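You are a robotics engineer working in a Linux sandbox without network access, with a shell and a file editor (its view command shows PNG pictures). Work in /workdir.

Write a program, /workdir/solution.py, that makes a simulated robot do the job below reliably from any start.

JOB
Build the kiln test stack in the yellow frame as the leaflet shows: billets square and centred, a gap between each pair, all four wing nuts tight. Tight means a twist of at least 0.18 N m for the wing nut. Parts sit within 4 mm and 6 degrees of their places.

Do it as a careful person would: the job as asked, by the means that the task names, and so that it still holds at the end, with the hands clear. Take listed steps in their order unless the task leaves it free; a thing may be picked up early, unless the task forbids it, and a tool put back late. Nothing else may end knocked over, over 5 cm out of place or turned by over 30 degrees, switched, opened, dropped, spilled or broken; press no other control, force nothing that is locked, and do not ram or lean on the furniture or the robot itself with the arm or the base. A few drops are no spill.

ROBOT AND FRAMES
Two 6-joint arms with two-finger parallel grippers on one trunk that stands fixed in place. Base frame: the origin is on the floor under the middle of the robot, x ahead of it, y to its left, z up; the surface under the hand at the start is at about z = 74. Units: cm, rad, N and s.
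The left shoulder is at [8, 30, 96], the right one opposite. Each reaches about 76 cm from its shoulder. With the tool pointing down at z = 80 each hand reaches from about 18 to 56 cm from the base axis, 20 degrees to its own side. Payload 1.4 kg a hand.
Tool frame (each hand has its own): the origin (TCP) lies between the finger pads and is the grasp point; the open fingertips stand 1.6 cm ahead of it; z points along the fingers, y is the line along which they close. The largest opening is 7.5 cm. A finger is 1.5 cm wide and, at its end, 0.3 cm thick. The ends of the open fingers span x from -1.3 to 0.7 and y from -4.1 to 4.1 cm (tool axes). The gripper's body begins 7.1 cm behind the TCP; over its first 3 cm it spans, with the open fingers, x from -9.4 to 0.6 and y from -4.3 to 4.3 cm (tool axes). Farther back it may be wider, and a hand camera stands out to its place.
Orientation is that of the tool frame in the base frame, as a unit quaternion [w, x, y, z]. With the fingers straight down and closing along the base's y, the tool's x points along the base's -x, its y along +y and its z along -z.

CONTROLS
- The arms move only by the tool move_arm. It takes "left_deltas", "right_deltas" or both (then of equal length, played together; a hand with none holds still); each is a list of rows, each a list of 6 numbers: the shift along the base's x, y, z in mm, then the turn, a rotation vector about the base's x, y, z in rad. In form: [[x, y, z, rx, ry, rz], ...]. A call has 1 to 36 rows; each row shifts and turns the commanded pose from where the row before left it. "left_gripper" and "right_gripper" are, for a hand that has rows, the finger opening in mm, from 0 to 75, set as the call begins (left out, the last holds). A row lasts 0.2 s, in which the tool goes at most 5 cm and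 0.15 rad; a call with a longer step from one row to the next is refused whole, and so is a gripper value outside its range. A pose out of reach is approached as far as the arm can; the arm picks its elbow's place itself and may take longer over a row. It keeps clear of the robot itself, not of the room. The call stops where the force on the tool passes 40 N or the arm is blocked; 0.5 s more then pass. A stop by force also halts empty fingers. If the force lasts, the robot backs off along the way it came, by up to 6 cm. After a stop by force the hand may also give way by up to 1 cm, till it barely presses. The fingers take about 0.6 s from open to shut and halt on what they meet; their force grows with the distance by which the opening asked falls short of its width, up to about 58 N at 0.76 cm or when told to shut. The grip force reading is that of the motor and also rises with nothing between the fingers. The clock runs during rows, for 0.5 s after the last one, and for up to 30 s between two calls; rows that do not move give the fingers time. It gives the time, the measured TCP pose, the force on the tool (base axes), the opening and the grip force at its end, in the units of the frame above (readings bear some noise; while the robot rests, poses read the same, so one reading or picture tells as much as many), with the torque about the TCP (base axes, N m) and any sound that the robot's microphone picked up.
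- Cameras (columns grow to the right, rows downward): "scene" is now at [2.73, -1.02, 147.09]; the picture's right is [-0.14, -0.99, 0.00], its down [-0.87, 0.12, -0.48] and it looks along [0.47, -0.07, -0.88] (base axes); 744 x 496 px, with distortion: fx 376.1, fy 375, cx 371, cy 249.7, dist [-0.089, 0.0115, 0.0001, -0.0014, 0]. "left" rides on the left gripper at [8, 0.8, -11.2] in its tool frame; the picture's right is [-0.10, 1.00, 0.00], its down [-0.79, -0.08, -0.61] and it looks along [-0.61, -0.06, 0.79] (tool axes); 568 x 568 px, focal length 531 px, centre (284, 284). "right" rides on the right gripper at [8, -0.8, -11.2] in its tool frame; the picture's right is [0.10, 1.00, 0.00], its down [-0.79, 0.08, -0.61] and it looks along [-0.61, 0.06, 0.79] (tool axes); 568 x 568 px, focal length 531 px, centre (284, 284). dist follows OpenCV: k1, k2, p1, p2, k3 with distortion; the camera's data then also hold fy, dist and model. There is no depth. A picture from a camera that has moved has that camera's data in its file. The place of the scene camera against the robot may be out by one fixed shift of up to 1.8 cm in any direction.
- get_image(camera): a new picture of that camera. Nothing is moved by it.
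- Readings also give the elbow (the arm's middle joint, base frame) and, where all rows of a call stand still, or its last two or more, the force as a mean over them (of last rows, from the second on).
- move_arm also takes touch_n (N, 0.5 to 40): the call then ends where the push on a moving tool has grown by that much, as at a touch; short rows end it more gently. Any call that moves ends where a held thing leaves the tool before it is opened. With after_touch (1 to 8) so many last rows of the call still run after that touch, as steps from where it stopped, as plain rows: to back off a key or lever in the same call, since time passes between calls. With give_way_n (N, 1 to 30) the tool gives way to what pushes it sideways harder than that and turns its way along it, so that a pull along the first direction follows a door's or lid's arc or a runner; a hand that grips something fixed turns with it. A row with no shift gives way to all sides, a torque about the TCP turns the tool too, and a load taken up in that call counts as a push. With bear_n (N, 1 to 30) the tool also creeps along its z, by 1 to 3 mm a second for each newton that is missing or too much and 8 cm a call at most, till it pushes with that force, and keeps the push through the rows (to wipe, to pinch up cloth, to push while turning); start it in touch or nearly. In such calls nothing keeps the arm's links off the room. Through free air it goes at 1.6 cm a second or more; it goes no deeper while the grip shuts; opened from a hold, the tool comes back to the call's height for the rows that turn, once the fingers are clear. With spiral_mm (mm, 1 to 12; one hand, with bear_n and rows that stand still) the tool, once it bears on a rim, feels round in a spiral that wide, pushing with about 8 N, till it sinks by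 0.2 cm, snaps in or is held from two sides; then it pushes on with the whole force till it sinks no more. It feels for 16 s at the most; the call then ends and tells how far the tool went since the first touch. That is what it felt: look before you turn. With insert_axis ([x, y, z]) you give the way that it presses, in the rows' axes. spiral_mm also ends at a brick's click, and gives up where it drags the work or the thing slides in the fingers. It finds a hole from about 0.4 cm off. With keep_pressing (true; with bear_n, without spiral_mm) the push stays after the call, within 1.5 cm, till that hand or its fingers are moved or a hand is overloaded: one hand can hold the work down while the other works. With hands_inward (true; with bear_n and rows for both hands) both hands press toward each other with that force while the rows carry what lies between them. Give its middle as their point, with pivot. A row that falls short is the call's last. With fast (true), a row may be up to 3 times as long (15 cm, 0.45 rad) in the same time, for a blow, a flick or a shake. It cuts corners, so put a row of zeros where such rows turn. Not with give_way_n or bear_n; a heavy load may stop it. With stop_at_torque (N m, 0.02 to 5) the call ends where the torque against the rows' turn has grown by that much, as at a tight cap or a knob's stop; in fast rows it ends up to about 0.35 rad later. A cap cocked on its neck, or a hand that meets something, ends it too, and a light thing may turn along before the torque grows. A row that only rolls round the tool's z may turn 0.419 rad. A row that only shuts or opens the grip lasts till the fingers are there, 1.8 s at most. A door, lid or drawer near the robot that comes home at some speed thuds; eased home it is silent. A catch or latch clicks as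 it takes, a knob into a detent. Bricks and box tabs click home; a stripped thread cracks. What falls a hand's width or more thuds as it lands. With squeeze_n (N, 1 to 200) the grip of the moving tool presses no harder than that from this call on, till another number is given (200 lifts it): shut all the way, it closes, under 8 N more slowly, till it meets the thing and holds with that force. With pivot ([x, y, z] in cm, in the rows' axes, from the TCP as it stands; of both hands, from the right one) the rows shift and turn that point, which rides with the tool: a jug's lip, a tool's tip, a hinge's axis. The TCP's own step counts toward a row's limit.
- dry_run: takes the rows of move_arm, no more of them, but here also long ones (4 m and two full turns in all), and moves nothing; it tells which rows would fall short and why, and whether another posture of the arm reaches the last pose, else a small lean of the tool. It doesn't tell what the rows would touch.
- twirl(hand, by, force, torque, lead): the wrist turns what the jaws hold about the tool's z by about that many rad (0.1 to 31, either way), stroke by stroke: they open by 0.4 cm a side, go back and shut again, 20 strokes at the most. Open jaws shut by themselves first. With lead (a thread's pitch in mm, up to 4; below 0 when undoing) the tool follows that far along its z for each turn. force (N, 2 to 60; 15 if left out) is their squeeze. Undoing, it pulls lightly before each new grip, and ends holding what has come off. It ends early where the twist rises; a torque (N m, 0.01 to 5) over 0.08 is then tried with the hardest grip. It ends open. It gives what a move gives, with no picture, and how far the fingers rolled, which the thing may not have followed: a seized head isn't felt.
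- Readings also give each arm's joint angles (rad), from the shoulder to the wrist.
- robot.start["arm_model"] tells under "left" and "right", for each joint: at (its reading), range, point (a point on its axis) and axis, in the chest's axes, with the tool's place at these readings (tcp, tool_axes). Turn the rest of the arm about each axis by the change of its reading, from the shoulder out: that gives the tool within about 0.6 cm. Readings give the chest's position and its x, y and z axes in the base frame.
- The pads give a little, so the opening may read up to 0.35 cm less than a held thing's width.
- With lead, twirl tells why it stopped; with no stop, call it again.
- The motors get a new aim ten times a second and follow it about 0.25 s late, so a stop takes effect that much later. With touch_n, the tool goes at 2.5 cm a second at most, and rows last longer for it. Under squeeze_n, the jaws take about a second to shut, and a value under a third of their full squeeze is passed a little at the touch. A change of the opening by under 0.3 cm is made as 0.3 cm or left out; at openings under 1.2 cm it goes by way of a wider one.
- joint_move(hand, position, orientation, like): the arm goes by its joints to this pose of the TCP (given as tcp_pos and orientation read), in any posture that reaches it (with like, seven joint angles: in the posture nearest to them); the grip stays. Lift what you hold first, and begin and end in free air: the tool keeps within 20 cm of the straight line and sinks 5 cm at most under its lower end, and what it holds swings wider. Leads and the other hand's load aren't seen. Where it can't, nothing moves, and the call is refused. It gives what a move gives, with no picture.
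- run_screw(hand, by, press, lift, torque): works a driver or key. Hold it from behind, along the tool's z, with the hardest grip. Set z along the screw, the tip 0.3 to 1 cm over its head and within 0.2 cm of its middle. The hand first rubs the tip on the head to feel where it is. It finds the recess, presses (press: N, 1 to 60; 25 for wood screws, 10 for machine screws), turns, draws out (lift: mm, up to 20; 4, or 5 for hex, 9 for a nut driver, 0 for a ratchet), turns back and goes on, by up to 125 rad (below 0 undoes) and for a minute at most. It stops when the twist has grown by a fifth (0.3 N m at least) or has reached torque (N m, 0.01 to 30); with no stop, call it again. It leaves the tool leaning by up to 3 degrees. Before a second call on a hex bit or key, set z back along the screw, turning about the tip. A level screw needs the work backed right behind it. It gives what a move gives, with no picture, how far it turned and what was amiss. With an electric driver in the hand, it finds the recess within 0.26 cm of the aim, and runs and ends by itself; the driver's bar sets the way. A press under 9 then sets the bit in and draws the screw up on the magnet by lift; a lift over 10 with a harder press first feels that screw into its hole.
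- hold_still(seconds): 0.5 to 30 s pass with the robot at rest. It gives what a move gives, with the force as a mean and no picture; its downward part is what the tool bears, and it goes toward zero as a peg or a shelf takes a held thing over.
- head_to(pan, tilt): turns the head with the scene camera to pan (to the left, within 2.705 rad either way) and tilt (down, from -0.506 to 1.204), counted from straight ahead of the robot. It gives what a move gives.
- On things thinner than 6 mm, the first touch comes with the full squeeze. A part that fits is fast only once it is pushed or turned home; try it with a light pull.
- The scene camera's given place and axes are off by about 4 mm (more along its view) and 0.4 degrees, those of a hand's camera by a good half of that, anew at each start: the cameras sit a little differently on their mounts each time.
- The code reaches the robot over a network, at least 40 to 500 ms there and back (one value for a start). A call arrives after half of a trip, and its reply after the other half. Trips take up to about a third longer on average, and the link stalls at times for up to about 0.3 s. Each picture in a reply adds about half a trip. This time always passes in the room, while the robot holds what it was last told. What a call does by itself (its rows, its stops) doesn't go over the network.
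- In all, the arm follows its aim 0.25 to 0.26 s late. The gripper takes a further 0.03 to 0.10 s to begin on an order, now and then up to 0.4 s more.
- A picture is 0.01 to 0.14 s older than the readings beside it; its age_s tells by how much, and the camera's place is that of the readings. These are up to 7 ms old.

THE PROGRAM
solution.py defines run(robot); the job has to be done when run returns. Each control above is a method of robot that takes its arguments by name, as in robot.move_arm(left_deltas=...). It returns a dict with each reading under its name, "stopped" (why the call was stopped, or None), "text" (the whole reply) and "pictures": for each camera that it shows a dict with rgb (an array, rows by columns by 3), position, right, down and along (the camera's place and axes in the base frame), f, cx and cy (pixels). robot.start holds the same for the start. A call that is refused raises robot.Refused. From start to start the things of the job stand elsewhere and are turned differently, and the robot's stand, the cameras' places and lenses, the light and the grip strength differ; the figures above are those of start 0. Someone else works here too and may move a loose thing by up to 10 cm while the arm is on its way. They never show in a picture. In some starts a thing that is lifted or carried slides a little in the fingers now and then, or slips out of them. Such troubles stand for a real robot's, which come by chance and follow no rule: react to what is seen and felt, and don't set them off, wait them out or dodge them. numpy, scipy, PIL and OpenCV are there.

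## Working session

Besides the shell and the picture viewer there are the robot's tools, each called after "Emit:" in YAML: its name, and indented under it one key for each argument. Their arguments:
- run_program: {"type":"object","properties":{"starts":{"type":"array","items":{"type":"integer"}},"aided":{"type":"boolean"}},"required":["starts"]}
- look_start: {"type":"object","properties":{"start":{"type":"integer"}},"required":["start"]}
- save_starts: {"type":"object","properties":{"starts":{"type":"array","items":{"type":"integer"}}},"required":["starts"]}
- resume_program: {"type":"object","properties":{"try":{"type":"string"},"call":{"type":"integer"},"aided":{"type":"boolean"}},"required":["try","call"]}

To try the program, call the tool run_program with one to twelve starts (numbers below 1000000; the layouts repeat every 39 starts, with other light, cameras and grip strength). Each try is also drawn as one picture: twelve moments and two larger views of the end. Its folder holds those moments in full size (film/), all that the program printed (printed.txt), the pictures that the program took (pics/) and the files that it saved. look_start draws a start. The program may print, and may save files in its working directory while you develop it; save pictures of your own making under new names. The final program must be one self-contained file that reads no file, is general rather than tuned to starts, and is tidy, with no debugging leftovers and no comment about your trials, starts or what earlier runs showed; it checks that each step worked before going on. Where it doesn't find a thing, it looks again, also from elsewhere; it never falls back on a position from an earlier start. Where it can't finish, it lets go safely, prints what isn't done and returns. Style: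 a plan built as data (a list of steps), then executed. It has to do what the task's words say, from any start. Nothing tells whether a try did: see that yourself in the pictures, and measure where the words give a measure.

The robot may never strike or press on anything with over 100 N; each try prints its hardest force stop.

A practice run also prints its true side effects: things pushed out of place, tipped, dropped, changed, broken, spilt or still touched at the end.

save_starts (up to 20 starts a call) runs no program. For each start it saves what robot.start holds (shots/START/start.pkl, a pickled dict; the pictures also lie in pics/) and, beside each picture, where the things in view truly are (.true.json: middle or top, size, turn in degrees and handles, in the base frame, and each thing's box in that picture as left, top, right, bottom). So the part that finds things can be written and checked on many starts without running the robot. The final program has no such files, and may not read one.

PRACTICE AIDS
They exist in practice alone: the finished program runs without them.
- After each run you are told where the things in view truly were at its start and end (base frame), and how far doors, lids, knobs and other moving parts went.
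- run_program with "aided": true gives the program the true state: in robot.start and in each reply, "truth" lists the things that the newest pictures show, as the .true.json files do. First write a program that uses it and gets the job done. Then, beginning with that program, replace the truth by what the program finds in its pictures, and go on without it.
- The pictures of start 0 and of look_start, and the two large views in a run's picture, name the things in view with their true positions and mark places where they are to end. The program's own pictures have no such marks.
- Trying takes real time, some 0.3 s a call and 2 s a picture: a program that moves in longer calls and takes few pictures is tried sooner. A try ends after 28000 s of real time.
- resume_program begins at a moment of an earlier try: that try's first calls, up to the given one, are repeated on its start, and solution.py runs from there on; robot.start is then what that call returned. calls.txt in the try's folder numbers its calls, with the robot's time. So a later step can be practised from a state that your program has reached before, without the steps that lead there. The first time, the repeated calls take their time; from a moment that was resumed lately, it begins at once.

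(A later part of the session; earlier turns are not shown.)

```bash
cd /workdir; cat src/d_finding.py src/e_arm.py
```

```text
# ---------------------------------------------------------------- finding things by colour

def between(value, low, high, soft=0.05):
    return np.clip(np.minimum(value - low, high - value) / (2 * soft) + 0.5, 0, 1)


def materials(view):
    """For each material a picture of how much each pixel looks like it, from 0 to 1."""
    tone = np.log(cv2.GaussianBlur(view.rgb, (0, 0), 0.9) + 4)
    light, red, blue = tone[..., 1], tone[..., 0] - tone[..., 1], tone[..., 2] - tone[..., 1]
    table = (red < -0.15) & (blue < -0.05) & (blue > -0.42) & (view.hidden == 0)
    if table.sum() > 2000:
        light = light - np.median(light[table])
        table_blue = np.median(blue[table])
    else:
        light, table_blue = light - np.median(light) + 0.3, -0.2
    return {
        "table": between(red, -2, -0.11) * between(blue, -0.5, 0.0),
        "yellow": between(red, 0.1, 0.7) * between(blue, -5, -0.68),
        "wood": between(red, 0.15, 0.72) * between(blue, -0.62, -0.11) * between(light, -0.3, 5),
        "red": between(red - 0.5 * np.abs(blue), 0.6, 5),
        "green": between(red, -3, -0.2) * between(blue - table_blue, -2, -0.15),
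        "blue": between(red, -3, 0.05) * between(blue, 0.33, 5),
        "sticker": between(red, 0.0, 0.27) * between(blue, -0.2, 0.08) * between(light, 0.3, 5, 0.15),
        "paper": between(red, -0.11, 0.3) * between(light, -0.3, 5, 0.15),
        "bar": between(red, -0.11, 0.3) * between(blue, -0.05, 0.45) * between(light, -5, -0.15, 0.15),
    }


def patterns(kind):
    """Patches (material, weight, x, y, length, width) that make up a thing's top face."""
    if kind == "frame":
        length, width = 2 * PLATE[0], 2 * PLATE[1]
        return [("yellow", 1.0, 0, 0, length, width)] + [
            ("yellow", -0.25, x, y, dx, dy) for s in (-1, 1)
            for x, y, dx, dy in ((s * (length / 2 + 1.5), 0, 2, width), (0, s * (width / 2 + 1.5), length, 2))]
    if kind == "leaflet":
        return [("paper", 0.5, 1, 0, 2, 42), ("paper", 0.5, 5, 0, 10, 46), ("paper", -0.8, -1.5, 0, 2, 42)]
    if kind in ("sticker", "bar"):
        length, width = STRIP
        return [(kind, 1.0, 0, 0, length, width - 0.4)] + [
            patch for s in (-1, 1) for patch in ((kind, -0.4, 0, s * (width / 2 + 1.8), length, 1.0),
                                                 (kind, -0.1, s * (length / 2 + 1.0), 0, 1.5, width))]
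    length, width = BILLET
    return [("wood", 0.5, 0, 0, length - 2, width - 0.4)] + [
        (kind, 0.35, s * (length / 2 - PAINT / 2), 0, PAINT, width - 0.6) for s in (-1, 1)]


def candidates(view, kind, top, area, count, yaws, cell=0.25):
    """Likely places (score, x, y, yaw) of a thing whose top face lies level at height top.

    area is (x, y, radius). The picture is warped to a plan view for each yaw and the
    thing's patches are summed over it."""
    looks = materials(view)
    size = 2 * int((area[2] + 14) / cell) + 1
    line = (np.arange(size) - size // 2) * cell
    gx, gy = np.meshgrid(line, line)
    ground = np.dstack([gx + area[0], gy + area[1], np.full_like(gx, top)])
    pixels, seen = view.project(ground), view.shows(ground, 0)
    parts = patterns(kind)
    plans = {name: np.where(seen, interpolate(looks[name].astype(np.float32), pixels), np.float32(0.3))
             for name in {part[0] for part in parts}}
    best, best_yaw = np.full((size, size), -1, np.float32), np.zeros((size, size))
    for yaw in yaws:
        warp = cv2.getRotationMatrix2D((size // 2, size // 2), np.degrees(yaw), 1)
        turned = {name: cv2.warpAffine(plan, warp, (size, size)) for name, plan in plans.items()}
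        score = np.zeros((size, size), np.float32)
        for name, weight, x, y, length, width in parts:
            mean = cv2.blur(turned[name], (int(length / cell) | 1, int(width / cell) | 1))
            score += weight * np.roll(mean, (-round(y / cell), -round(x / cell)), (0, 1))
        score = cv2.warpAffine(score, warp, (size, size), flags=cv2.WARP_INVERSE_MAP | cv2.INTER_LINEAR)
        best_yaw[score > best] = yaw
        best = np.maximum(best, score)
    best[np.hypot(gx, gy) > area[2]] = -1
    found = []
    for _ in range(count):
        at = np.unravel_index(best.argmax(), best.shape)
        x, y, yaw = gx[at], gy[at], best_yaw[at]
        found.append((float(best[at]), x + area[0], y + area[1], yaw))
        along, across = (gx - x) * np.cos(yaw) + (gy - y) * np.sin(yaw), (gy - y) * np.cos(yaw) - (gx - x) * np.sin(yaw)
        best[(np.abs(along) < 14) & (np.abs(across) < (2.2 if kind in ("sticker", "bar") else 4.5))] = -1
    return found


def overlaps(thing, others):
    middles = carry(thing.T, part_spheres(thing)[:, :3])
    return any(other.distance(middles).min() < (-0.7 if other.kind == "leaflet" else 0.2) for other in others)


def find_long_parts(view, kind, count, known, area, table):
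    """Up to count parts of a kind that lie flat on the table, by colour and then by edges."""
    found = []
    yaws = np.arange(0, np.pi, np.pi / 60)
    for score, x, y, yaw in candidates(view, kind, TABLE + HEIGHT[kind], area, count + 4, yaws, cell=1 / 3):
        part = Thing(kind, flat(x, y, TABLE + HEIGHT[kind] / 2, yaw))
        fit = Fit([view], [part], {part: sliding(part, 1.0, 0.4, 0.04)}, known, spacing=3).search().refine()
        support, points = fit.support()
        ends = carry(part.T, [(-9, 0, 0), (0, 0, 0), (9, 0, 0)])
        if score > 0.15 and support > 0.4 and points > 20 and table.on_table(ends, 2).sum() >= 2:
            found.append((score + support, part))
    parts = []
    for _, part in sorted(found, key=lambda entry: -entry[0]):
        if len(parts) < count and not overlaps(part, [*known, *parts]):
            parts.append(part)
    return parts


class TablePlan:
    """The table top as the scene camera shows it, on a grid."""

    CELL = 0.25

    def __init__(self, view, known):
        self.view = view
        gx, gy = np.meshgrid(np.arange(12, 95, self.CELL), np.arange(-95, 95, self.CELL), indexing="ij")
        self.ground = np.dstack([gx, gy, np.full_like(gx, TABLE)])
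        covered = np.zeros_like(view.hidden)
        for thing in known:
            for solid in thing.shape.solids:
                view.paint(covered, carry(thing.T, list(itertools.product(*solid.T))))
        pixels = view.project(self.ground)
        self.colours = interpolate(view.smooth, pixels)
        self.seen = view.shows(self.ground, 0) & (look_up(cv2.dilate(covered, np.ones((5, 5), np.uint8)), pixels) == 0)
        green = self.seen & (interpolate(materials(view)["table"].astype(np.float32), pixels) > 0.5)
        green = cv2.morphologyEx(green.astype(np.uint8), cv2.MORPH_OPEN, np.ones((9, 9), np.uint8))
        _, labels, stats, _ = cv2.connectedComponentsWithStats(green)
        pieces = 1 + np.flatnonzero(stats[1:, cv2.CC_STAT_AREA] * self.CELL ** 2 > 60)
        cells = np.argwhere(np.isin(labels, pieces))
        self.low, self.high = (self.ground[tuple(np.percentile(cells, p, 0).astype(int))][:2] for p in (0.05, 99.95))

    def on_table(self, points, margin=0.0):
        return ((points[..., :2] > self.low + margin) & (points[..., :2] < self.high - margin)).all(-1)

    def mean(self, values, where, size):
        window = (int(size / self.CELL) | 1,) * 2
        share = cv2.blur(where.astype(np.float32), window)
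        return cv2.blur((values * where).astype(np.float32), window) / np.maximum(share, 1e-3)

    def spots(self):
        """Small spots that stand out from the table around them: (score, place), the best first."""
        seen = self.seen & self.on_table(self.ground, 1.0)
        tone = np.log(self.colours + 6)
        change = np.zeros_like(tone)
        plain = seen
        for _ in range(2):
            change = tone - np.dstack([self.mean(tone[..., i], plain, 7) for i in range(3)])
            plain = seen & (np.abs(change).max(2) < 0.2)
        bright = np.maximum(change[..., 0], 2 * (change[..., 0] - change[..., 1]))
        odd = np.clip(bright / 0.4 - 0.4, 0, 1) + 0.3 * np.clip(-change[..., 1] / 0.3 - 0.5, 0, 1)
        odd *= seen & (self.mean(plain, seen, 7) > 0.3)
        inner, outer = (self.mean(odd, np.ones_like(seen), size) * size ** 2 for size in (4, 9))
        score = inner - 0.6 * (outer - inner)
        found = []
        while len(found) < 8 and score.max() > 0.4:
            at = np.unravel_index(score.argmax(), score.shape)
            near = np.linalg.norm(self.ground - self.ground[at], axis=2)
            middle = np.average(self.ground[near < 3], 0, odd[near < 3])
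            found.append((float(score[at]), self.view.on_level(self.view.project(middle), TABLE + 1.0)[0]))
            score[near < 3.5] = 0
        return found


def find_leaflet(view, frame):
    """The space taken by the leaflet, which leans back from its foot behind the frame."""
    x, y, _ = frame.T[:3, 3]
    score, x, y, _ = candidates(view, "leaflet", TABLE, (x + 26, y, 15), 1, [0.0], cell=0.5)[0]
    return obstacle("leaflet", (x, y - 22, TABLE), (x + 12, y + 22, TABLE + 29)) if score > 0.2 else None


# ---------------------------------------------------------------- the arms

JOINTS = [0, 1, 3, 4, 5, 6]
FRICTION = np.array([4, 11, 7, 5.5, 6.5, 5]) * 1e-3   # how far each moving joint trails its aim
STIFFNESS = np.array([80, 80, 80, 10, 10, 10])         # N m per rad
JERK = 0.0015                                          # how far off its aim a moved joint sticks
JOINT_SETS = np.array(list(itertools.product((0, 1), repeat=6)))[1:]
PARKED = np.array([-1.5, 0.08, 1.75, 1.32, 1.57, 0.0])
TIP = np.array([0.1, 0.0, 1.5])                        # middle of the fingers' ends, tool frame
STRAIGHT_ELBOW = 0.5
BALL = unit(np.array(list(itertools.product((-1.0, 0.0, 1.0), repeat=3))))

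# What calibration finds out about an arm, with the spread expected beforehand.
ERRORS = {"offset": [0.035] * 6, "sag": [0.015] * 4, "play": [0.001],
          "base": [1.0, 1.0, 0.4, 0.01, 0.01, 0.012], "mount": [0.2, 0.15, 0.22, 0.004, 0.004, 0.004]}
ERROR_AT = dict(zip(ERRORS, np.split(np.arange(23), np.cumsum([len(v) for v in ERRORS.values()])[:-1])))
PLAY = 0.0027


@functools.lru_cache(64)
def hand_spheres(opening):
    """Spheres (x, y, z, radius) that cover the hand, in the tool frame."""
    spheres = []
    finger = ((1.35, -0.35, 0.15), (0.7, -0.9, 0.2), (0.0, -1.5, 0.27), (-1.0, -2.4, 0.38), (-2.0, -3.3, 0.5),
              (-3.2, -5.0, 0.7), (-4.6, -8.7, 0.9), (-6.2, -8.4, 1.15))
    for side, (z, front, radius) in itertools.product((-1, 1), finger):
        back = 0.7 - radius
        for x in np.linspace(front, back, int((back - front) / (0.6 + 1.2 * radius)) + 2):
            spheres.append((x, side * (opening / 2 + radius + 0.03 * (1.5 - z)), z, radius))
    spheres += [(x, y, -7.9, 1.2) for x in np.linspace(-8.5, -0.4, 5) for y in np.linspace(-3.6, 3.6, 5)]
    spheres += [(-4.8, 0, z, 3.2) for z in (-10.5, -13.5, -16.5)] + [(-8.5, 0, -10, 2.0), (-8.5, 0, -16.5, 3.6)]
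    spheres += [(x, 0, -11.6, 0.9) for x in np.arange(-1.0, 6.0, 1.2)] + [(7.6, y, -12, 1.9) for y in (-0.5, 0.5)]
    return np.array(spheres)


def hand_outlines(opening):
    """Corner points of the convex pieces of the hand that its own camera sees."""
    pieces = [[(0.65, 0, 1.5), (0.65, 0.27, 1.5), (-0.47, 0, 1.5), (-1.73, 0, 0.05), (0.65, 0.72, -0.95)],
              [(-1.73, 0, 0.05), (0.65, 0.72, -0.95), (-3.94, 0.15, -2.42), (-7, 0.25, -4), (0.8, 2.3, -5.9),
               (0.9, 2.35, -6.6), (0.7, 2.35, -8), (0.7, 0.4, -8), (-7, 0.3, -8)]]
    outlines = [(np.array(piece) + Y * opening / 2) * (1, side, 1) for piece in pieces for side in (-1, 1)]
    rack = [(x, y - opening / 2, z) for x in (-1, 0.8) for y in (-2.3, 3.7) for z in (-6.35, -8)]
    rail = [(x, y, z) for x in (-1, 0.8) for y in (-4.6, 4.6) for z in (-7.35, -9)]
    return outlines + [np.array(rack), np.array(rail)]


class Arm:
    """One arm: its kinematics, what is known of their errors, and its moves."""

    def __init__(self, robot, side):
        self.robot, self.side, self.sign = robot, side, 1 if side == "left" else -1
        start = robot.start
        model = start["arm_model"][side]
        chest = pose(start["chest position"], Rotation.from_matrix(np.array(start["chest axes"]).T).as_matrix())
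        self.zero = np.array(model["at"])[JOINTS]
        self.limits = np.array(model["range"])[JOINTS] + (0.05, -0.05)
        self.limits[2, 0] = STRAIGHT_ELBOW
        self.points = carry(chest, np.array(model["point"])[JOINTS])
        self.axes = unit(np.array(model["axis"])[JOINTS] @ chest[:3, :3].T)
        self.home = chest @ pose(model["tcp"], Rotation.from_matrix(np.array(model["tool_axes"]).T).as_matrix())
        self.screws = np.zeros((6, 4, 4))
        for screw, axis, point in zip(self.screws, self.axes, self.points):
            screw[:3, :3], screw[:3, 3] = cross_matrix(axis), np.cross(point, axis)
        self.errors = np.zeros(23)
        self.doubt = np.diag(np.concatenate(list(ERRORS.values())) ** 2)
        self.slack, self.play = np.zeros(6), 0.0
        self.held, self.grip = None, None
        self.local = pose()
        self.looks = 0
        self.q = None
        self.read(start)
        self.mount = inverse(self.nominal(self.q)) @ View(start["pictures"][side]).T

    # ---- kinematics

    def links(self, Q):
        angle = (np.asarray(Q) - self.zero)[..., None, None]
        steps = np.eye(4) + np.sin(angle) * self.screws + (1 - np.cos(angle)) * (self.screws @ self.screws)
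        for i in range(1, 6):
            steps[..., i, :, :] = steps[..., i - 1, :, :] @ steps[..., i, :, :]
        return steps

    def nominal(self, Q):
        return self.links(Q)[..., 5, :, :] @ self.home

    def skeleton(self, Q):
        """The tool pose, and a point and the axis of each joint."""
        links = self.links(Q)
        points = np.einsum("...ijk,ik->...ij", links[..., :3, :3], self.points) + links[..., :3, 3]
        return links[..., 5, :, :] @ self.home, points, np.einsum("...ijk,ik->...ij", links[..., :3, :3], self.axes)

    def jacobian(self, Q):
        T, points, axes = self.skeleton(Q)
        return np.concatenate([np.cross(axes, T[..., None, :3, 3] - points), axes], -1).swapaxes(-1, -2)

    def tool(self, Q=None, errors=None):
        """The true tool pose at these motor angles, by the calibration."""
        Q = self.q if Q is None else Q
        errors = self.errors if errors is None else errors
        T, points, axes = self.skeleton(Q)
        weight = T[..., :3, :] @ (-4.4, 0, -11, 1)
        load = (np.cross(weight[..., None, :] - points, -Z) * axes).sum(-1) / 30
        sag = np.r_[0, errors[ERROR_AT["sag"]], 0] * load
        play = np.r_[self.play * (PLAY + errors[ERROR_AT["play"]]), np.zeros(5)]
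        about = pose(self.points[0])
        base = nudged(about, errors[ERROR_AT["base"]]) @ inverse(about)
        return self.local @ base @ self.nominal(Q + errors[ERROR_AT["offset"]] + sag - play)

    def camera(self, q=None, errors=None):
        errors = self.errors if errors is None else errors
        return self.tool(q, errors) @ nudged(self.mount, errors[ERROR_AT["mount"]])

    def solve(self, targets, seed=None):
        """Motor angles for true tool poses, and which of them are within reach."""
        targets = np.asarray(targets)
        wanted = targets.reshape(-1, 4, 4)
        if seed is None:
            wrist = wanted[:, :3, :] @ (-4.4, 0, -17, 1) - self.points[0]
            bearing = np.arctan2(wrist[:, 1], wrist[:, 0])
            heading = np.arctan2(-wanted[:, 0, 1], wanted[:, 1, 1])
            Q = np.tile([0, 0.5, 1.4, 1.1, np.pi / 2, 0], (len(wanted), 1))
            Q[:, 0] = -self.sign * bearing
            Q[:, 5] = np.clip(self.sign * wrapped(heading - bearing), -2, 2)
        else:
            Q = np.broadcast_to(seed, (len(wanted), 6)).copy()
        scale = np.array([1, 1, 1, 20, 20, 20])
        miss, busy = np.zeros(len(Q)), np.arange(len(Q))
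        for _ in range(25):
            T = self.tool(Q[busy])
            turns = Rotation.from_matrix(wanted[busy, :3, :3] @ T[:, :3, :3].swapaxes(1, 2)).as_rotvec()
            error = np.c_[wanted[busy, :3, 3] - T[:, :3, 3], turns] * scale
            miss[busy] = np.linalg.norm(error, axis=1)
            going = miss[busy] > 0.002
            busy, error = busy[going], error[going]
            if not len(busy):
                break
            J = self.jacobian(Q[busy]) * scale[:, None]
            step = np.linalg.solve(J.swapaxes(1, 2) @ J + 0.3 * np.eye(6), J.swapaxes(1, 2) @ error[..., None])[..., 0]
            step /= np.maximum(np.abs(step).max(1, keepdims=True) / 0.4, 1)
            Q[busy] = np.clip(Q[busy] + step, *self.limits.T)
        return Q.reshape(*targets.shape[:-2], 6), (miss < 0.03).reshape(targets.shape[:-2])

    def spheres(self, Q, local, true=True):
        """Middles and radii of spheres given in the tool frame, and of some that cover the forearm."""
        T, points, _ = self.skeleton(Q)
        T = self.tool(Q) if true else T
        hand = local[:, :3] @ T[..., :3, :3].swapaxes(-1, -2) + T[..., None, :3, 3]
        share = np.linspace(0, 1, 6)[:, None]
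        forearm = points[..., 2:3, :] * (1 - share) + points[..., 3:4, :] * share
        return np.concatenate([hand, forearm], -2), np.r_[local[:, 3], np.full(6, 4.5)]

    # ---- calibration

    def camera_jacobian(self, q=None):
        here = self.camera(q)
        return np.array([twist_between(here, self.camera(q, self.errors + 1e-4 * d)) for d in np.eye(23)]).T / 1e-4

    def learn(self, jacobian, prior, twist, covariance):
        """Kalman update from a fit that turned a prior into this twist and covariance."""
        gain = self.doubt @ jacobian.T @ np.linalg.inv(prior)
        self.errors = self.errors + gain @ twist
        self.doubt = self.doubt - gain @ (prior - covariance) @ gain.T

    def look(self):
        view = View(self.robot.get_image(camera=self.side)["pictures"][self.side])
        self.local = pose()
        self.looks += 1
        view.T = self.camera()
        self.mask(view)
        return view

    def fit(self, view, things, free, screens, needed=0.6):
        """Fits the camera and the free things to a view, and learns from it if it fits well."""
        before = [(node, node.T) for node in (view, *free)]
        jacobian = self.camera_jacobian()
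        prior = jacobian @ self.doubt @ jacobian.T + spread(0.04, 0.0012)
        fit = Fit([view], things, {view: prior, **free}, screens).search(3).refine()
        support, points = fit.support(*free)
        twist = twist_between(before[0][1], view.T)
        surprise = twist @ np.linalg.solve(prior, twist)
        note("fit", self.side, [t.kind for t in things], support, points, surprise, twist)
        if support < needed or points < 25 or surprise > 80:
            for node, T in before:
                node.T = T
            return False
        self.local = pose()
        self.learn(jacobian, prior * max(1, surprise / 15), twist, fit.covariance[:6, :6])
        self.local = view.T @ inverse(self.camera())
        return True

    def mask(self, view, margin=3):
        view.hidden[:] = 0
        for corners in hand_outlines(self.opening):
            view.paint(view.hidden, carry(self.tool(), corners))
        view.hidden = cv2.dilate(view.hidden, np.ones((2 * margin + 1,) * 2, np.uint8))
        view.edge_maps.clear()

    def hide_in(self, view):
        """Marks what this arm hides from the scene camera."""
        middles, radii = self.spheres(self.q, hand_spheres(self.opening))
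        points = self.skeleton(self.q)[1]
        links = [(a + (b - a) * share, 4.2) for a, b in zip(points, points[1:5]) for share in np.linspace(0, 1, 9)]
        for middle, radius in [*zip(middles[:-6], radii + 0.5), *links]:
            view.paint(view.hidden, middle + radius * BALL)

    def find_fingertips(self, view):
        """Learns how the camera sits on the hand from where it shows the fingertips."""
        at = ERROR_AT["mount"]
        view.hidden[:] = 0
        view.edge_maps.clear()
        view.T = before = nudged(self.mount, self.errors[at])
        prior = self.doubt[np.ix_(at, at)] + spread(0.03, 0.001)
        fit = Fit([view], [Thing("fingers", pose(), Fingertips(self.opening))], {view: prior}).search(3).refine()
        found = fit.support()[0] > 0.8
        if found:
            self.learn(np.eye(23)[at], prior, twist_between(before, view.T), fit.covariance)
        view.T = self.camera()
        self.mask(view)
        return found

    # ---- moving

    def read(self, reply):
        """Takes the joint angles from a reply, sharpened by its finer tool position."""
        w, x, y, z = reply[self.side + "_orientation"]
        tool = pose(reply[self.side + "_tcp_pos"], Rotation.from_quat([x, y, z, w]).as_matrix())
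        q = np.array(reply[self.side + "_joint angles"])[JOINTS]
        scale = np.array([1 / 0.008] * 3 + [1 / 0.0007] * 3)
        rows = np.vstack([self.jacobian(q) * scale[:, None], np.eye(6) / 0.0005])
        q = q + np.linalg.lstsq(rows, np.r_[twist_between(self.nominal(q), tool) * scale, np.zeros(6)], rcond=None)[0]
        if self.q is not None:
            self.play = float(np.clip(self.play + (q[0] - self.q[0]) / PLAY, -1, 1))
        self.q, self.reply = q, reply
        self.opening = reply[self.side + "_width"]
        self.force, self.torque = np.array(reply[self.side + "_force"]), np.array(reply[self.side + "_ft_torque"])
        if self.held:
            self.held.T = self.tool() @ self.grip

    def send(self, aims, opening=None, **options):
        """Plays motor aims as rows of the commanded tool pose. Tells whether all of them ran."""
        poses = self.nominal(np.vstack([self.q + self.slack, aims]))
        rows = []
        for a, b in zip(poses, poses[1:]):
            twist = twist_between(a, b)
            parts = int(max(norm(twist[:3]) / 4.8, norm(twist[3:]) / 0.145)) + 1
            rows += [(twist * (10, 10, 10, 1, 1, 1) / parts).tolist()] * parts
        if opening is not None:
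            options[self.side + "_gripper"] = float(np.clip(10 * opening, 0, 75))
        for i in range(0, len(rows), 36):
            reply = self.robot.move_arm(**{self.side + "_deltas": rows[i:i + 36]}, **options)
            self.read(reply)
            if reply["stopped"] or "out of reach" in reply["text"]:
                return False
        return True

    def follow(self, path, touching=False, wait=0, **options):
        """Follows motor angles, each joint's aim leading by what friction holds it back.

        In touch with something, the lead that the push takes is kept in mind too."""
        path = np.atleast_2d(path)
        start, slack, aims = self.q, self.slack, []
        way, since = np.zeros(6), start.copy()
        for q in path:
            moving = np.abs(q - since) > 0.0008
            way = np.where(moving, np.sign(q - since), way)
            if not aims and len(path) > 1:
                first = np.sign(path[:4][-1] - start) * (np.abs(path[:4][-1] - start) > 0.002)
                aims.append(start + np.where(first != 0, 0.8 * first * FRICTION, slack))
            since = np.where(moving, q, since)
            aims.append(q + np.where(way != 0, way * FRICTION, slack))
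        done = self.send([start + slack] * wait + aims, **options)
        lead = aims[-1] - self.q
        if not done:
            line = np.vstack([np.linspace(a, b, 10) for a, b in zip([start + slack] + aims, aims)]) - self.q
            self.slack = line[np.linalg.norm(line, axis=1).argmin()] * ("row's line" in self.reply["text"])
        elif touching:
            self.slack = lead
        else:
            followed = (way != 0) & (np.abs(self.q - start) > 0.0015)
            lead = np.clip(lead, -1.4 * FRICTION, 1.4 * FRICTION)
            self.slack = np.where(followed, (lead + way * FRICTION) / 2, np.clip(lead, -FRICTION, FRICTION))
        return done

    def glide(self, corners, speed=4.0, **options):
        """Goes through motor angles in straight joint moves, easing out and in."""
        corners = np.vstack([self.q, corners])
        self.local = pose()
        path = []
        for a, b in zip(corners, corners[1:]):
            T = self.nominal(a + (b - a) * np.linspace(0, 1, 5)[:, None])
            twists = np.array([twist_between(u, v) for u, v in zip(T, T[1:])])
            length = max(np.linalg.norm(twists[:, :3], axis=1).sum(), 30 * np.linalg.norm(twists[:, 3:], axis=1).sum())
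            path.append(a + (b - a) * eased(length, speed)[:, None])
        return self.follow(np.vstack(path), **options)

    def line(self, target, speed=1.5, **options):
        """Moves the tool straight to a true pose, as far as that is within reach."""
        here = self.tool()
        twist = twist_between(here, target)
        shares = eased(max(norm(twist[:3]), 25 * norm(twist[3:])), speed)
        path, reached = self.solve([nudged(here, twist * share) for share in shares], self.q)
        path = path[np.logical_and.accumulate(reached)]
        return bool(len(path)) and self.follow(path, **options) and bool(reached.all())

    def settle(self, target, within=0.08, points=(TIP,), depth=1.0, tries=6):
        """Creeps till some points of the tool are where the target pose has them.

        The joints move in small jerks, so only those that are worth it are moved."""
        weights = np.array([1, 1, depth])
        for attempt in range(tries + 1):
            here, J = self.tool(), self.jacobian(self.q)
            offsets = (carry(target, points) - carry(here, points)) * weights
            tilt = twist_between(here, target)[3:]
            miss = max(np.linalg.norm(offsets, axis=1).max(), 3 * norm(tilt))
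            if miss < within or attempt == tries:
                break
            levers = carry(here, points) - here[:3, 3]
            rows = np.vstack([((J[:3].T + np.cross(J[3:].T, lever)) * weights).T for lever in levers] + [3 * J[3:]])
            error = np.r_[offsets.ravel(), 3 * tilt]
            steps = [np.linalg.lstsq(np.vstack([rows * chosen, np.eye(6)]), np.r_[error, np.zeros(6)], rcond=None)[0] for chosen in JOINT_SETS]
            costs = [norm(error - rows @ step) ** 2 + norm(rows * chosen * JERK) ** 2 for step, chosen in zip(steps, JOINT_SETS)]
            self.follow(self.q + steps[int(np.argmin(costs))])
        note("settle", attempt, miss)
        return miss

    def set_fingers(self, opening, squeeze=200):
        self.send([self.q + self.slack], opening, squeeze_n=squeeze)

    def relax(self):
        """Stops pushing on what the hand touches."""
        self.send([self.q])
        self.slack = np.zeros(6)

    def feel_in(self, way):
        """Bears on a rim and feels round till the held thing sinks along the way."""
        way = self.nominal(self.q)[:3, :3] @ self.tool()[:3, :3].T @ way
        self.send([self.q + self.slack] * 2, bear_n=8, spiral_mm=3, insert_axis=way.tolist())
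        self.slack = -self.jacobian(self.q).T @ np.r_[self.force / 100, self.torque] / STIFFNESS

    def hold(self, thing):
        self.held, self.grip = thing, inverse(self.tool()) @ thing.T


def eased(length, speed):
    """Shares of a way, row by row, that start and end slowly."""
    count = int(1.5 * length / speed) + (3 if length > 0.5 else 1)
    share = np.arange(1, count + 1) / count
    return share * share * (3 - 2 * share)
```

```bash
cd /workdir; cat src/f_room.py src/g_scene.py
```

```text
# ---------------------------------------------------------------- keeping clear

class Trouble(Exception):
    """A step went wrong in a way that another attempt may mend."""


def check(condition, complaint):
    if not condition:
        raise Trouble(complaint)


def obstacle(kind, low, high, T=None):
    return Thing(kind, pose() if T is None else T, Shape(boxes=[(low, high)]))


PLATFORM = (-9, -44, 80), (14.2, 44, 89.6)
# The robot's platform and mast, with the distance that its controller keeps from them.
BODY = Thing("body", pose(), Shape(boxes=[((-11, -45.5, 76), (17, 45.5, 89.6)), ((-9, -8, 80), (7, 8, 160))]))


def part_spheres(thing):
    """Spheres that fill a part, in its own frame."""
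    if thing.kind == "nut":
        return np.array([(0, 0, 0.7, 0.9), (-1.4, 0, 1.5, 0.7), (1.4, 0, 1.5, 0.7)])
    half = thing.shape.boxes[0, 1]
    radius = half[2]
    across = np.linspace(-1, 1, 3 if half[1] > 2 else 2) * (half[1] - radius)
    return np.array([(x, y, 0, radius) for x in np.linspace(-1, 1, 15) * (half[0] - 0.7 * radius) for y in across])


def clearance(middles, radii, things, table=True):
    """The least gap between each set of spheres and the things."""
    gap = (middles[..., 2] - radii - TABLE).min(-1) if table else np.full(middles.shape[:-2], 10.0)
    low, high = middles.reshape(-1, 3).min(0) - 8, middles.reshape(-1, 3).max(0) + 8
    for thing in things:
        solids = thing.shape.solids
        corners = carry(thing.T, list(itertools.product(*zip(solids[:, 0].min(0), solids[:, 1].max(0)))))
        if (corners.max(0) > low).all() and (corners.min(0) < high).all():
            reach = radii[:, None] + 3
            near = ((middles > corners.min(0) - reach) & (middles < corners.max(0) + reach)).all(-1)
            gaps = np.full(near.shape, 3.0)
            gaps[near] = thing.distance(middles[near]) - np.broadcast_to(radii, near.shape)[near]
            gap = np.minimum(gap, gaps.min(-1))
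    return np.minimum(gap, 3.0)


def arm_clearance(arm, Q, things, opening=None, load=None, table=True):
    """The least gap of the arm at each posture; load is a part and its pose in the tool."""
    local = hand_spheres(arm.opening if opening is None else opening)
    if load:
        spheres = part_spheres(load[0])
        local = np.vstack([local, np.c_[carry(load[1], spheres[:, :3]), spheres[:, 3]]])
    body_gap = clearance(*arm.spheres(Q, local, true=False), [BODY], table=False)
    return np.minimum(clearance(*arm.spheres(Q, local), things, table), 3 * body_gap)


def route(arm, goal, things, margin=1.8, opening=None):
    """Postures through which the arm gets to the goal clear of all things, or None."""
    load = (arm.held, arm.grip) if arm.held else None

    def gaps(Q):
        return arm_clearance(arm, Q, things, opening, load)

    ends = np.array([arm.q, goal])
    end_gaps, end_places = gaps(ends), arm.tool(ends)[:, :3, 3]

    def free(a, b):
        Q = a + (b - a) * np.linspace(0, 1, int(np.abs(b - a).max() / 0.03) + 3)[:, None]
        travel = np.linalg.norm(arm.tool(Q)[:, None, :3, 3] - end_places, axis=2)
        needed = np.minimum(margin, (end_gaps - 0.15 + margin / 12 * travel).min(1))
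        return all((gaps(Q[i::3]) >= needed[i::3]).all() for i in (1, 2, 0))

    if free(*ends):
        return [goal]
    random = np.random.default_rng(0)
    share = random.uniform(-0.1, 1.1, (500, 1))
    stops = ends[0] + (ends[1] - ends[0]) * np.clip(share + random.normal(0, 0.15, (500, 6)), 0, 1)
    stops += random.normal((0, -0.6, 0, -0.5, 0, 0), (0.6, 0.7, 0.8, 0.7, 0.3, 0.6), (500, 6)) * random.uniform(0.1, 0.7, (500, 1))
    lifted, reached = arm.solve([raised(T, up) for T in arm.tool(ends) for up in (3, 6, 10, 14)], np.repeat(ends, 4, 0))
    stops = np.clip(np.vstack([stops, lifted[reached]]), *arm.limits.T)
    T = arm.tool(stops)
    stops = stops[(T[:, 2, 2] < -0.45) & (T[:, 2, 3] < 108) & (gaps(stops) > margin)]

    def length(a, b):
        return np.linalg.norm((a - b) * (1, 1, 0.8, 0.6, 0.5, 0.4), axis=-1)

    stops = stops[np.argsort(length(stops, ends[0]) + length(stops, ends[1]))][:150]
    leaving, arriving = [], []
    for stop in stops:
        leaves, arrives = free(ends[0], stop), free(stop, goal)
        if leaves and arrives:
            return [stop, goal]
        pairs = [(stop, other) for other in arriving[:4]] if leaves else [(other, stop) for other in leaving[:4]] if arrives else []
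        for a, b in pairs:
            if free(a, b):
                return [a, b, goal]
        if leaves or arrives:
            (leaving if leaves else arriving).append(stop)
    return None


# ---------------------------------------------------------------- the room

COUNTS = {"red": 2, "green": 2, "blue": 2, "sticker": 4, "bar": 2}


class Room:
    """What is known of the things, kept up to date from the cameras. The frame is the datum."""

    def __init__(self, robot):
        self.robot = robot
        self.arms = [Arm(robot, side) for side in ("left", "right")]
        self.frame = self.leaflet = self.table = None
        self.parts, self.tried, self.blanks = [], [], []
        self.scene_error = np.zeros(6)
        self.head = robot.start["head pan, tilt"]

    def things(self, *but):
        known = [self.frame, self.leaflet, *self.parts]
        return [thing for thing in known if thing and thing not in but]

    def landmarks(self):
        """What a hand's camera goes by: the frame, and the clamp bars once they hide it."""
        return [self.frame] + [part for part in self.parts if part.kind == "bar" and part.placed]

    def loose(self, kind):
        return [part for part in self.parts if part.kind == kind and not part.placed]

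    # ---- moving among the things

    def go(self, arm, goal, opening=None):
        """Takes an arm to a posture by a free way, with the other one parked."""
        for other in self.arms:
            if other is not arm:
                self.park(other)
        self.travel(arm, goal, opening)

    def travel(self, arm, goal, opening=None):
        widest = max(arm.opening, opening or 0)
        for margin in (1.8, 0.9, 0.4):
            way = route(arm, goal, self.things(arm.held), margin, widest)
            if way:
                return check(arm.glide(way, opening=opening), "the arm was stopped on its way")
        raise Trouble("no free way for the arm")

    def park(self, arm):
        if np.abs(arm.q - PARKED).max() > 0.1:
            self.travel(arm, PARKED)

    # ---- the scene camera

    def scene(self):
        """A view from the head, its pose put right by the frame."""
        view = View(self.robot.get_image(camera="scene")["pictures"]["scene"])
        given = view.T
        view.T = nudged(given, self.scene_error)
        for arm in self.arms:
            arm.hide_in(view)
        view.paint(view.hidden, np.array(list(itertools.product(*np.linspace(*PLATFORM, 9).T[:2], [PLATFORM[1][2]]))))
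        if self.frame:
            frame, free = self.frame, {view: spread(0.3, 0.004)}
        else:
            _, x, y, yaw = candidates(view, "frame", TABLE + 1, (42, 0, 40), 1, np.arange(-0.8, 0.81, 0.1))[0]
            frame = Thing("frame", flat(x, y, TABLE, yaw))
            free = {frame: sliding(frame, 1.5, 1.5, 0.08), view: spread((0, 0, 0.8), 0.007)}
        fit = Fit([view], [frame], free, self.parts, spacing=3).search().refine()
        note("scene", fit.support())
        if fit.support()[0] > 0.5:
            self.frame, self.scene_error = frame, twist_between(given, view.T)
        else:
            view.T = nudged(given, self.scene_error)
        return view

    def survey(self):
        """Finds all loose parts anew, turning the head where some don't show."""
        for arm in self.arms:
            self.park(arm)
        self.parts = [part for part in self.parts if part.placed]
        pan, tilt = self.head
        spots = []
        for turned in (0, 0.45, -0.45):
            if turned:
                self.robot.head_to(pan=pan + turned, tilt=tilt)
            view = self.scene()
            if self.frame:
                spots += self.search_view(view)
                if len(self.parts) >= sum(COUNTS.values()) and len(self.nuts_at(spots)) + len(self.parts) >= sum(COUNTS.values()) + 4:
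                    break
        if turned:
            self.robot.head_to(pan=pan, tilt=tilt)
        check(self.frame, "the frame isn't in sight")
        self.parts += self.nuts_at(spots)
        note("survey", [(p.kind, p.T[:2, 3].round(1), round(np.degrees(yaw_of(p.T)))) for p in self.parts if not p.placed])

    def search_view(self, view):
        self.leaflet = self.leaflet or find_leaflet(view, self.frame)
        self.table = self.table or TablePlan(view, self.things())
        area = (*self.frame.T[:2, 3] + (10, 0), 70)
        for kind, count in COUNTS.items():
            missing = count - sum(part.kind == kind for part in self.parts)
            if missing:
                self.parts += find_long_parts(view, kind, missing, self.things(), area, self.table)
        return TablePlan(view, self.things()).spots()

    def nuts_at(self, spots):
        nuts = []
        wanted = 4 - sum(part.kind == "nut" for part in self.parts)
        for score, place in sorted(spots, key=lambda spot: -spot[0]):
            apart = all(thing.distance(place) > 0.6 for thing in self.things() + nuts)
            if score > 1.3 and apart and len(nuts) < wanted:
                nuts.append(Thing("nut", flat(*place[:2], TABLE), NUT_ANY_WAY))
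        return nuts

    # ---- the hand cameras

    def calibrate(self, arm, count=6):
        """Looks at the frame from the postures that tell most about the arm's errors."""
        random = np.random.default_rng(1)
        tools = []
        for yaw, pitch, roll, z, dx, dy in random.uniform((-0.6, -0.2, -0.3, 97, -4, -4), (1.9, 0.55, 0.3, 101, 4, 4), (300, 6)):
            R = turn(-Z * arm.sign * yaw) @ turn(-Y * pitch) @ turn(X * roll) @ DOWN
            eye, sight = R @ arm.mount[:3, 3], R @ (-0.42, 0, 0.9)
            aim = self.frame.T[:3, 3] + (dx, dy, 4)
            tools.append(pose(aim + sight * (z + eye[2] - aim[2]) / sight[2] - eye, R))
        Q, reached = arm.solve(tools)
        Q = Q[reached & (arm_clearance(arm, Q, self.things()) > 2.9) & (arm.tool(Q)[:, 0, 3] > 20)][:40]
        jacobians = [arm.camera_jacobian(q) for q in Q]
        good = 0
        for _ in range(2 * count):
            gains = [np.linalg.slogdet(J @ arm.doubt @ J.T + spread(0.08, 0.003))[1] for J in jacobians]
            best = int(np.argmax(gains - 0.8 * np.linalg.norm(Q - arm.q, axis=1) - 9 * (np.abs(Q - arm.q).max(1) < 0.1)))
            self.go(arm, Q[best], (4.0, 7.5, 1.5)[good % 3])
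            view = arm.look()
            if arm.looks <= 3:
                arm.find_fingertips(view)
            good += arm.fit(view, [self.frame], {}, self.parts)
            if good == count:
                return
        raise Trouble("the %s hand's camera doesn't make out the frame" % arm.side)

    def look(self, arm):
        """A view from the hand, its pose put right by the frame where that shows."""
        view = arm.look()
        if sum(len(Edges(view, thing, self.things()).points) for thing in self.landmarks()) > 80:
            arm.fit(view, self.landmarks(), {}, self.parts)
        if arm.held:
            arm.held.T = arm.tool() @ arm.grip
        return view

    def find_again(self, arm, part):
        """Measures a part that rests on a level support. Tells whether it is about where it was."""
        view = self.look(arm)
        if part.kind == "nut":
            found = arm.fit(view, [part], {part: sliding(part, 0.3, 0.3, 0.1) + rocking(part)}, self.things(), 0.65)
        else:
            found = arm.fit(view, [part], {part: sliding(part, 0.8, 0.5, 0.04)}, self.things(), 0.55)
        note("found", part.kind, found, part.T[:3, 3], np.degrees(yaw_of(part.T)), view=view, things=[self.frame, part])
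        return found

    def see_held(self, arm):
        """Measures how the held part sits in the fingers."""
        view, part = self.look(arm), arm.held
        expected = part.T
        axes = np.kron(np.eye(2), turn(Z * facing_of(arm.tool())))
        for shift, angle in ((0.3, 0.04), (1.0, 0.2)):
            part.T = expected
            prior = axes @ spread((shift, 0.06, 0.6 * shift), (0.02, angle, 0.015)) @ axes.T
            fit = Fit([view], [part], {part: prior}, self.things(), spacing=6).search(3).refine()
            note("held", part.kind, fit.support(), axes.T @ twist_between(expected, part.T), view=view, things=[self.frame, part])
            if fit.support()[0] > 0.6:
                return arm.hold(part)
        part.T = expected
        raise Trouble("the %s doesn't show in the fingers" % part.kind)
```

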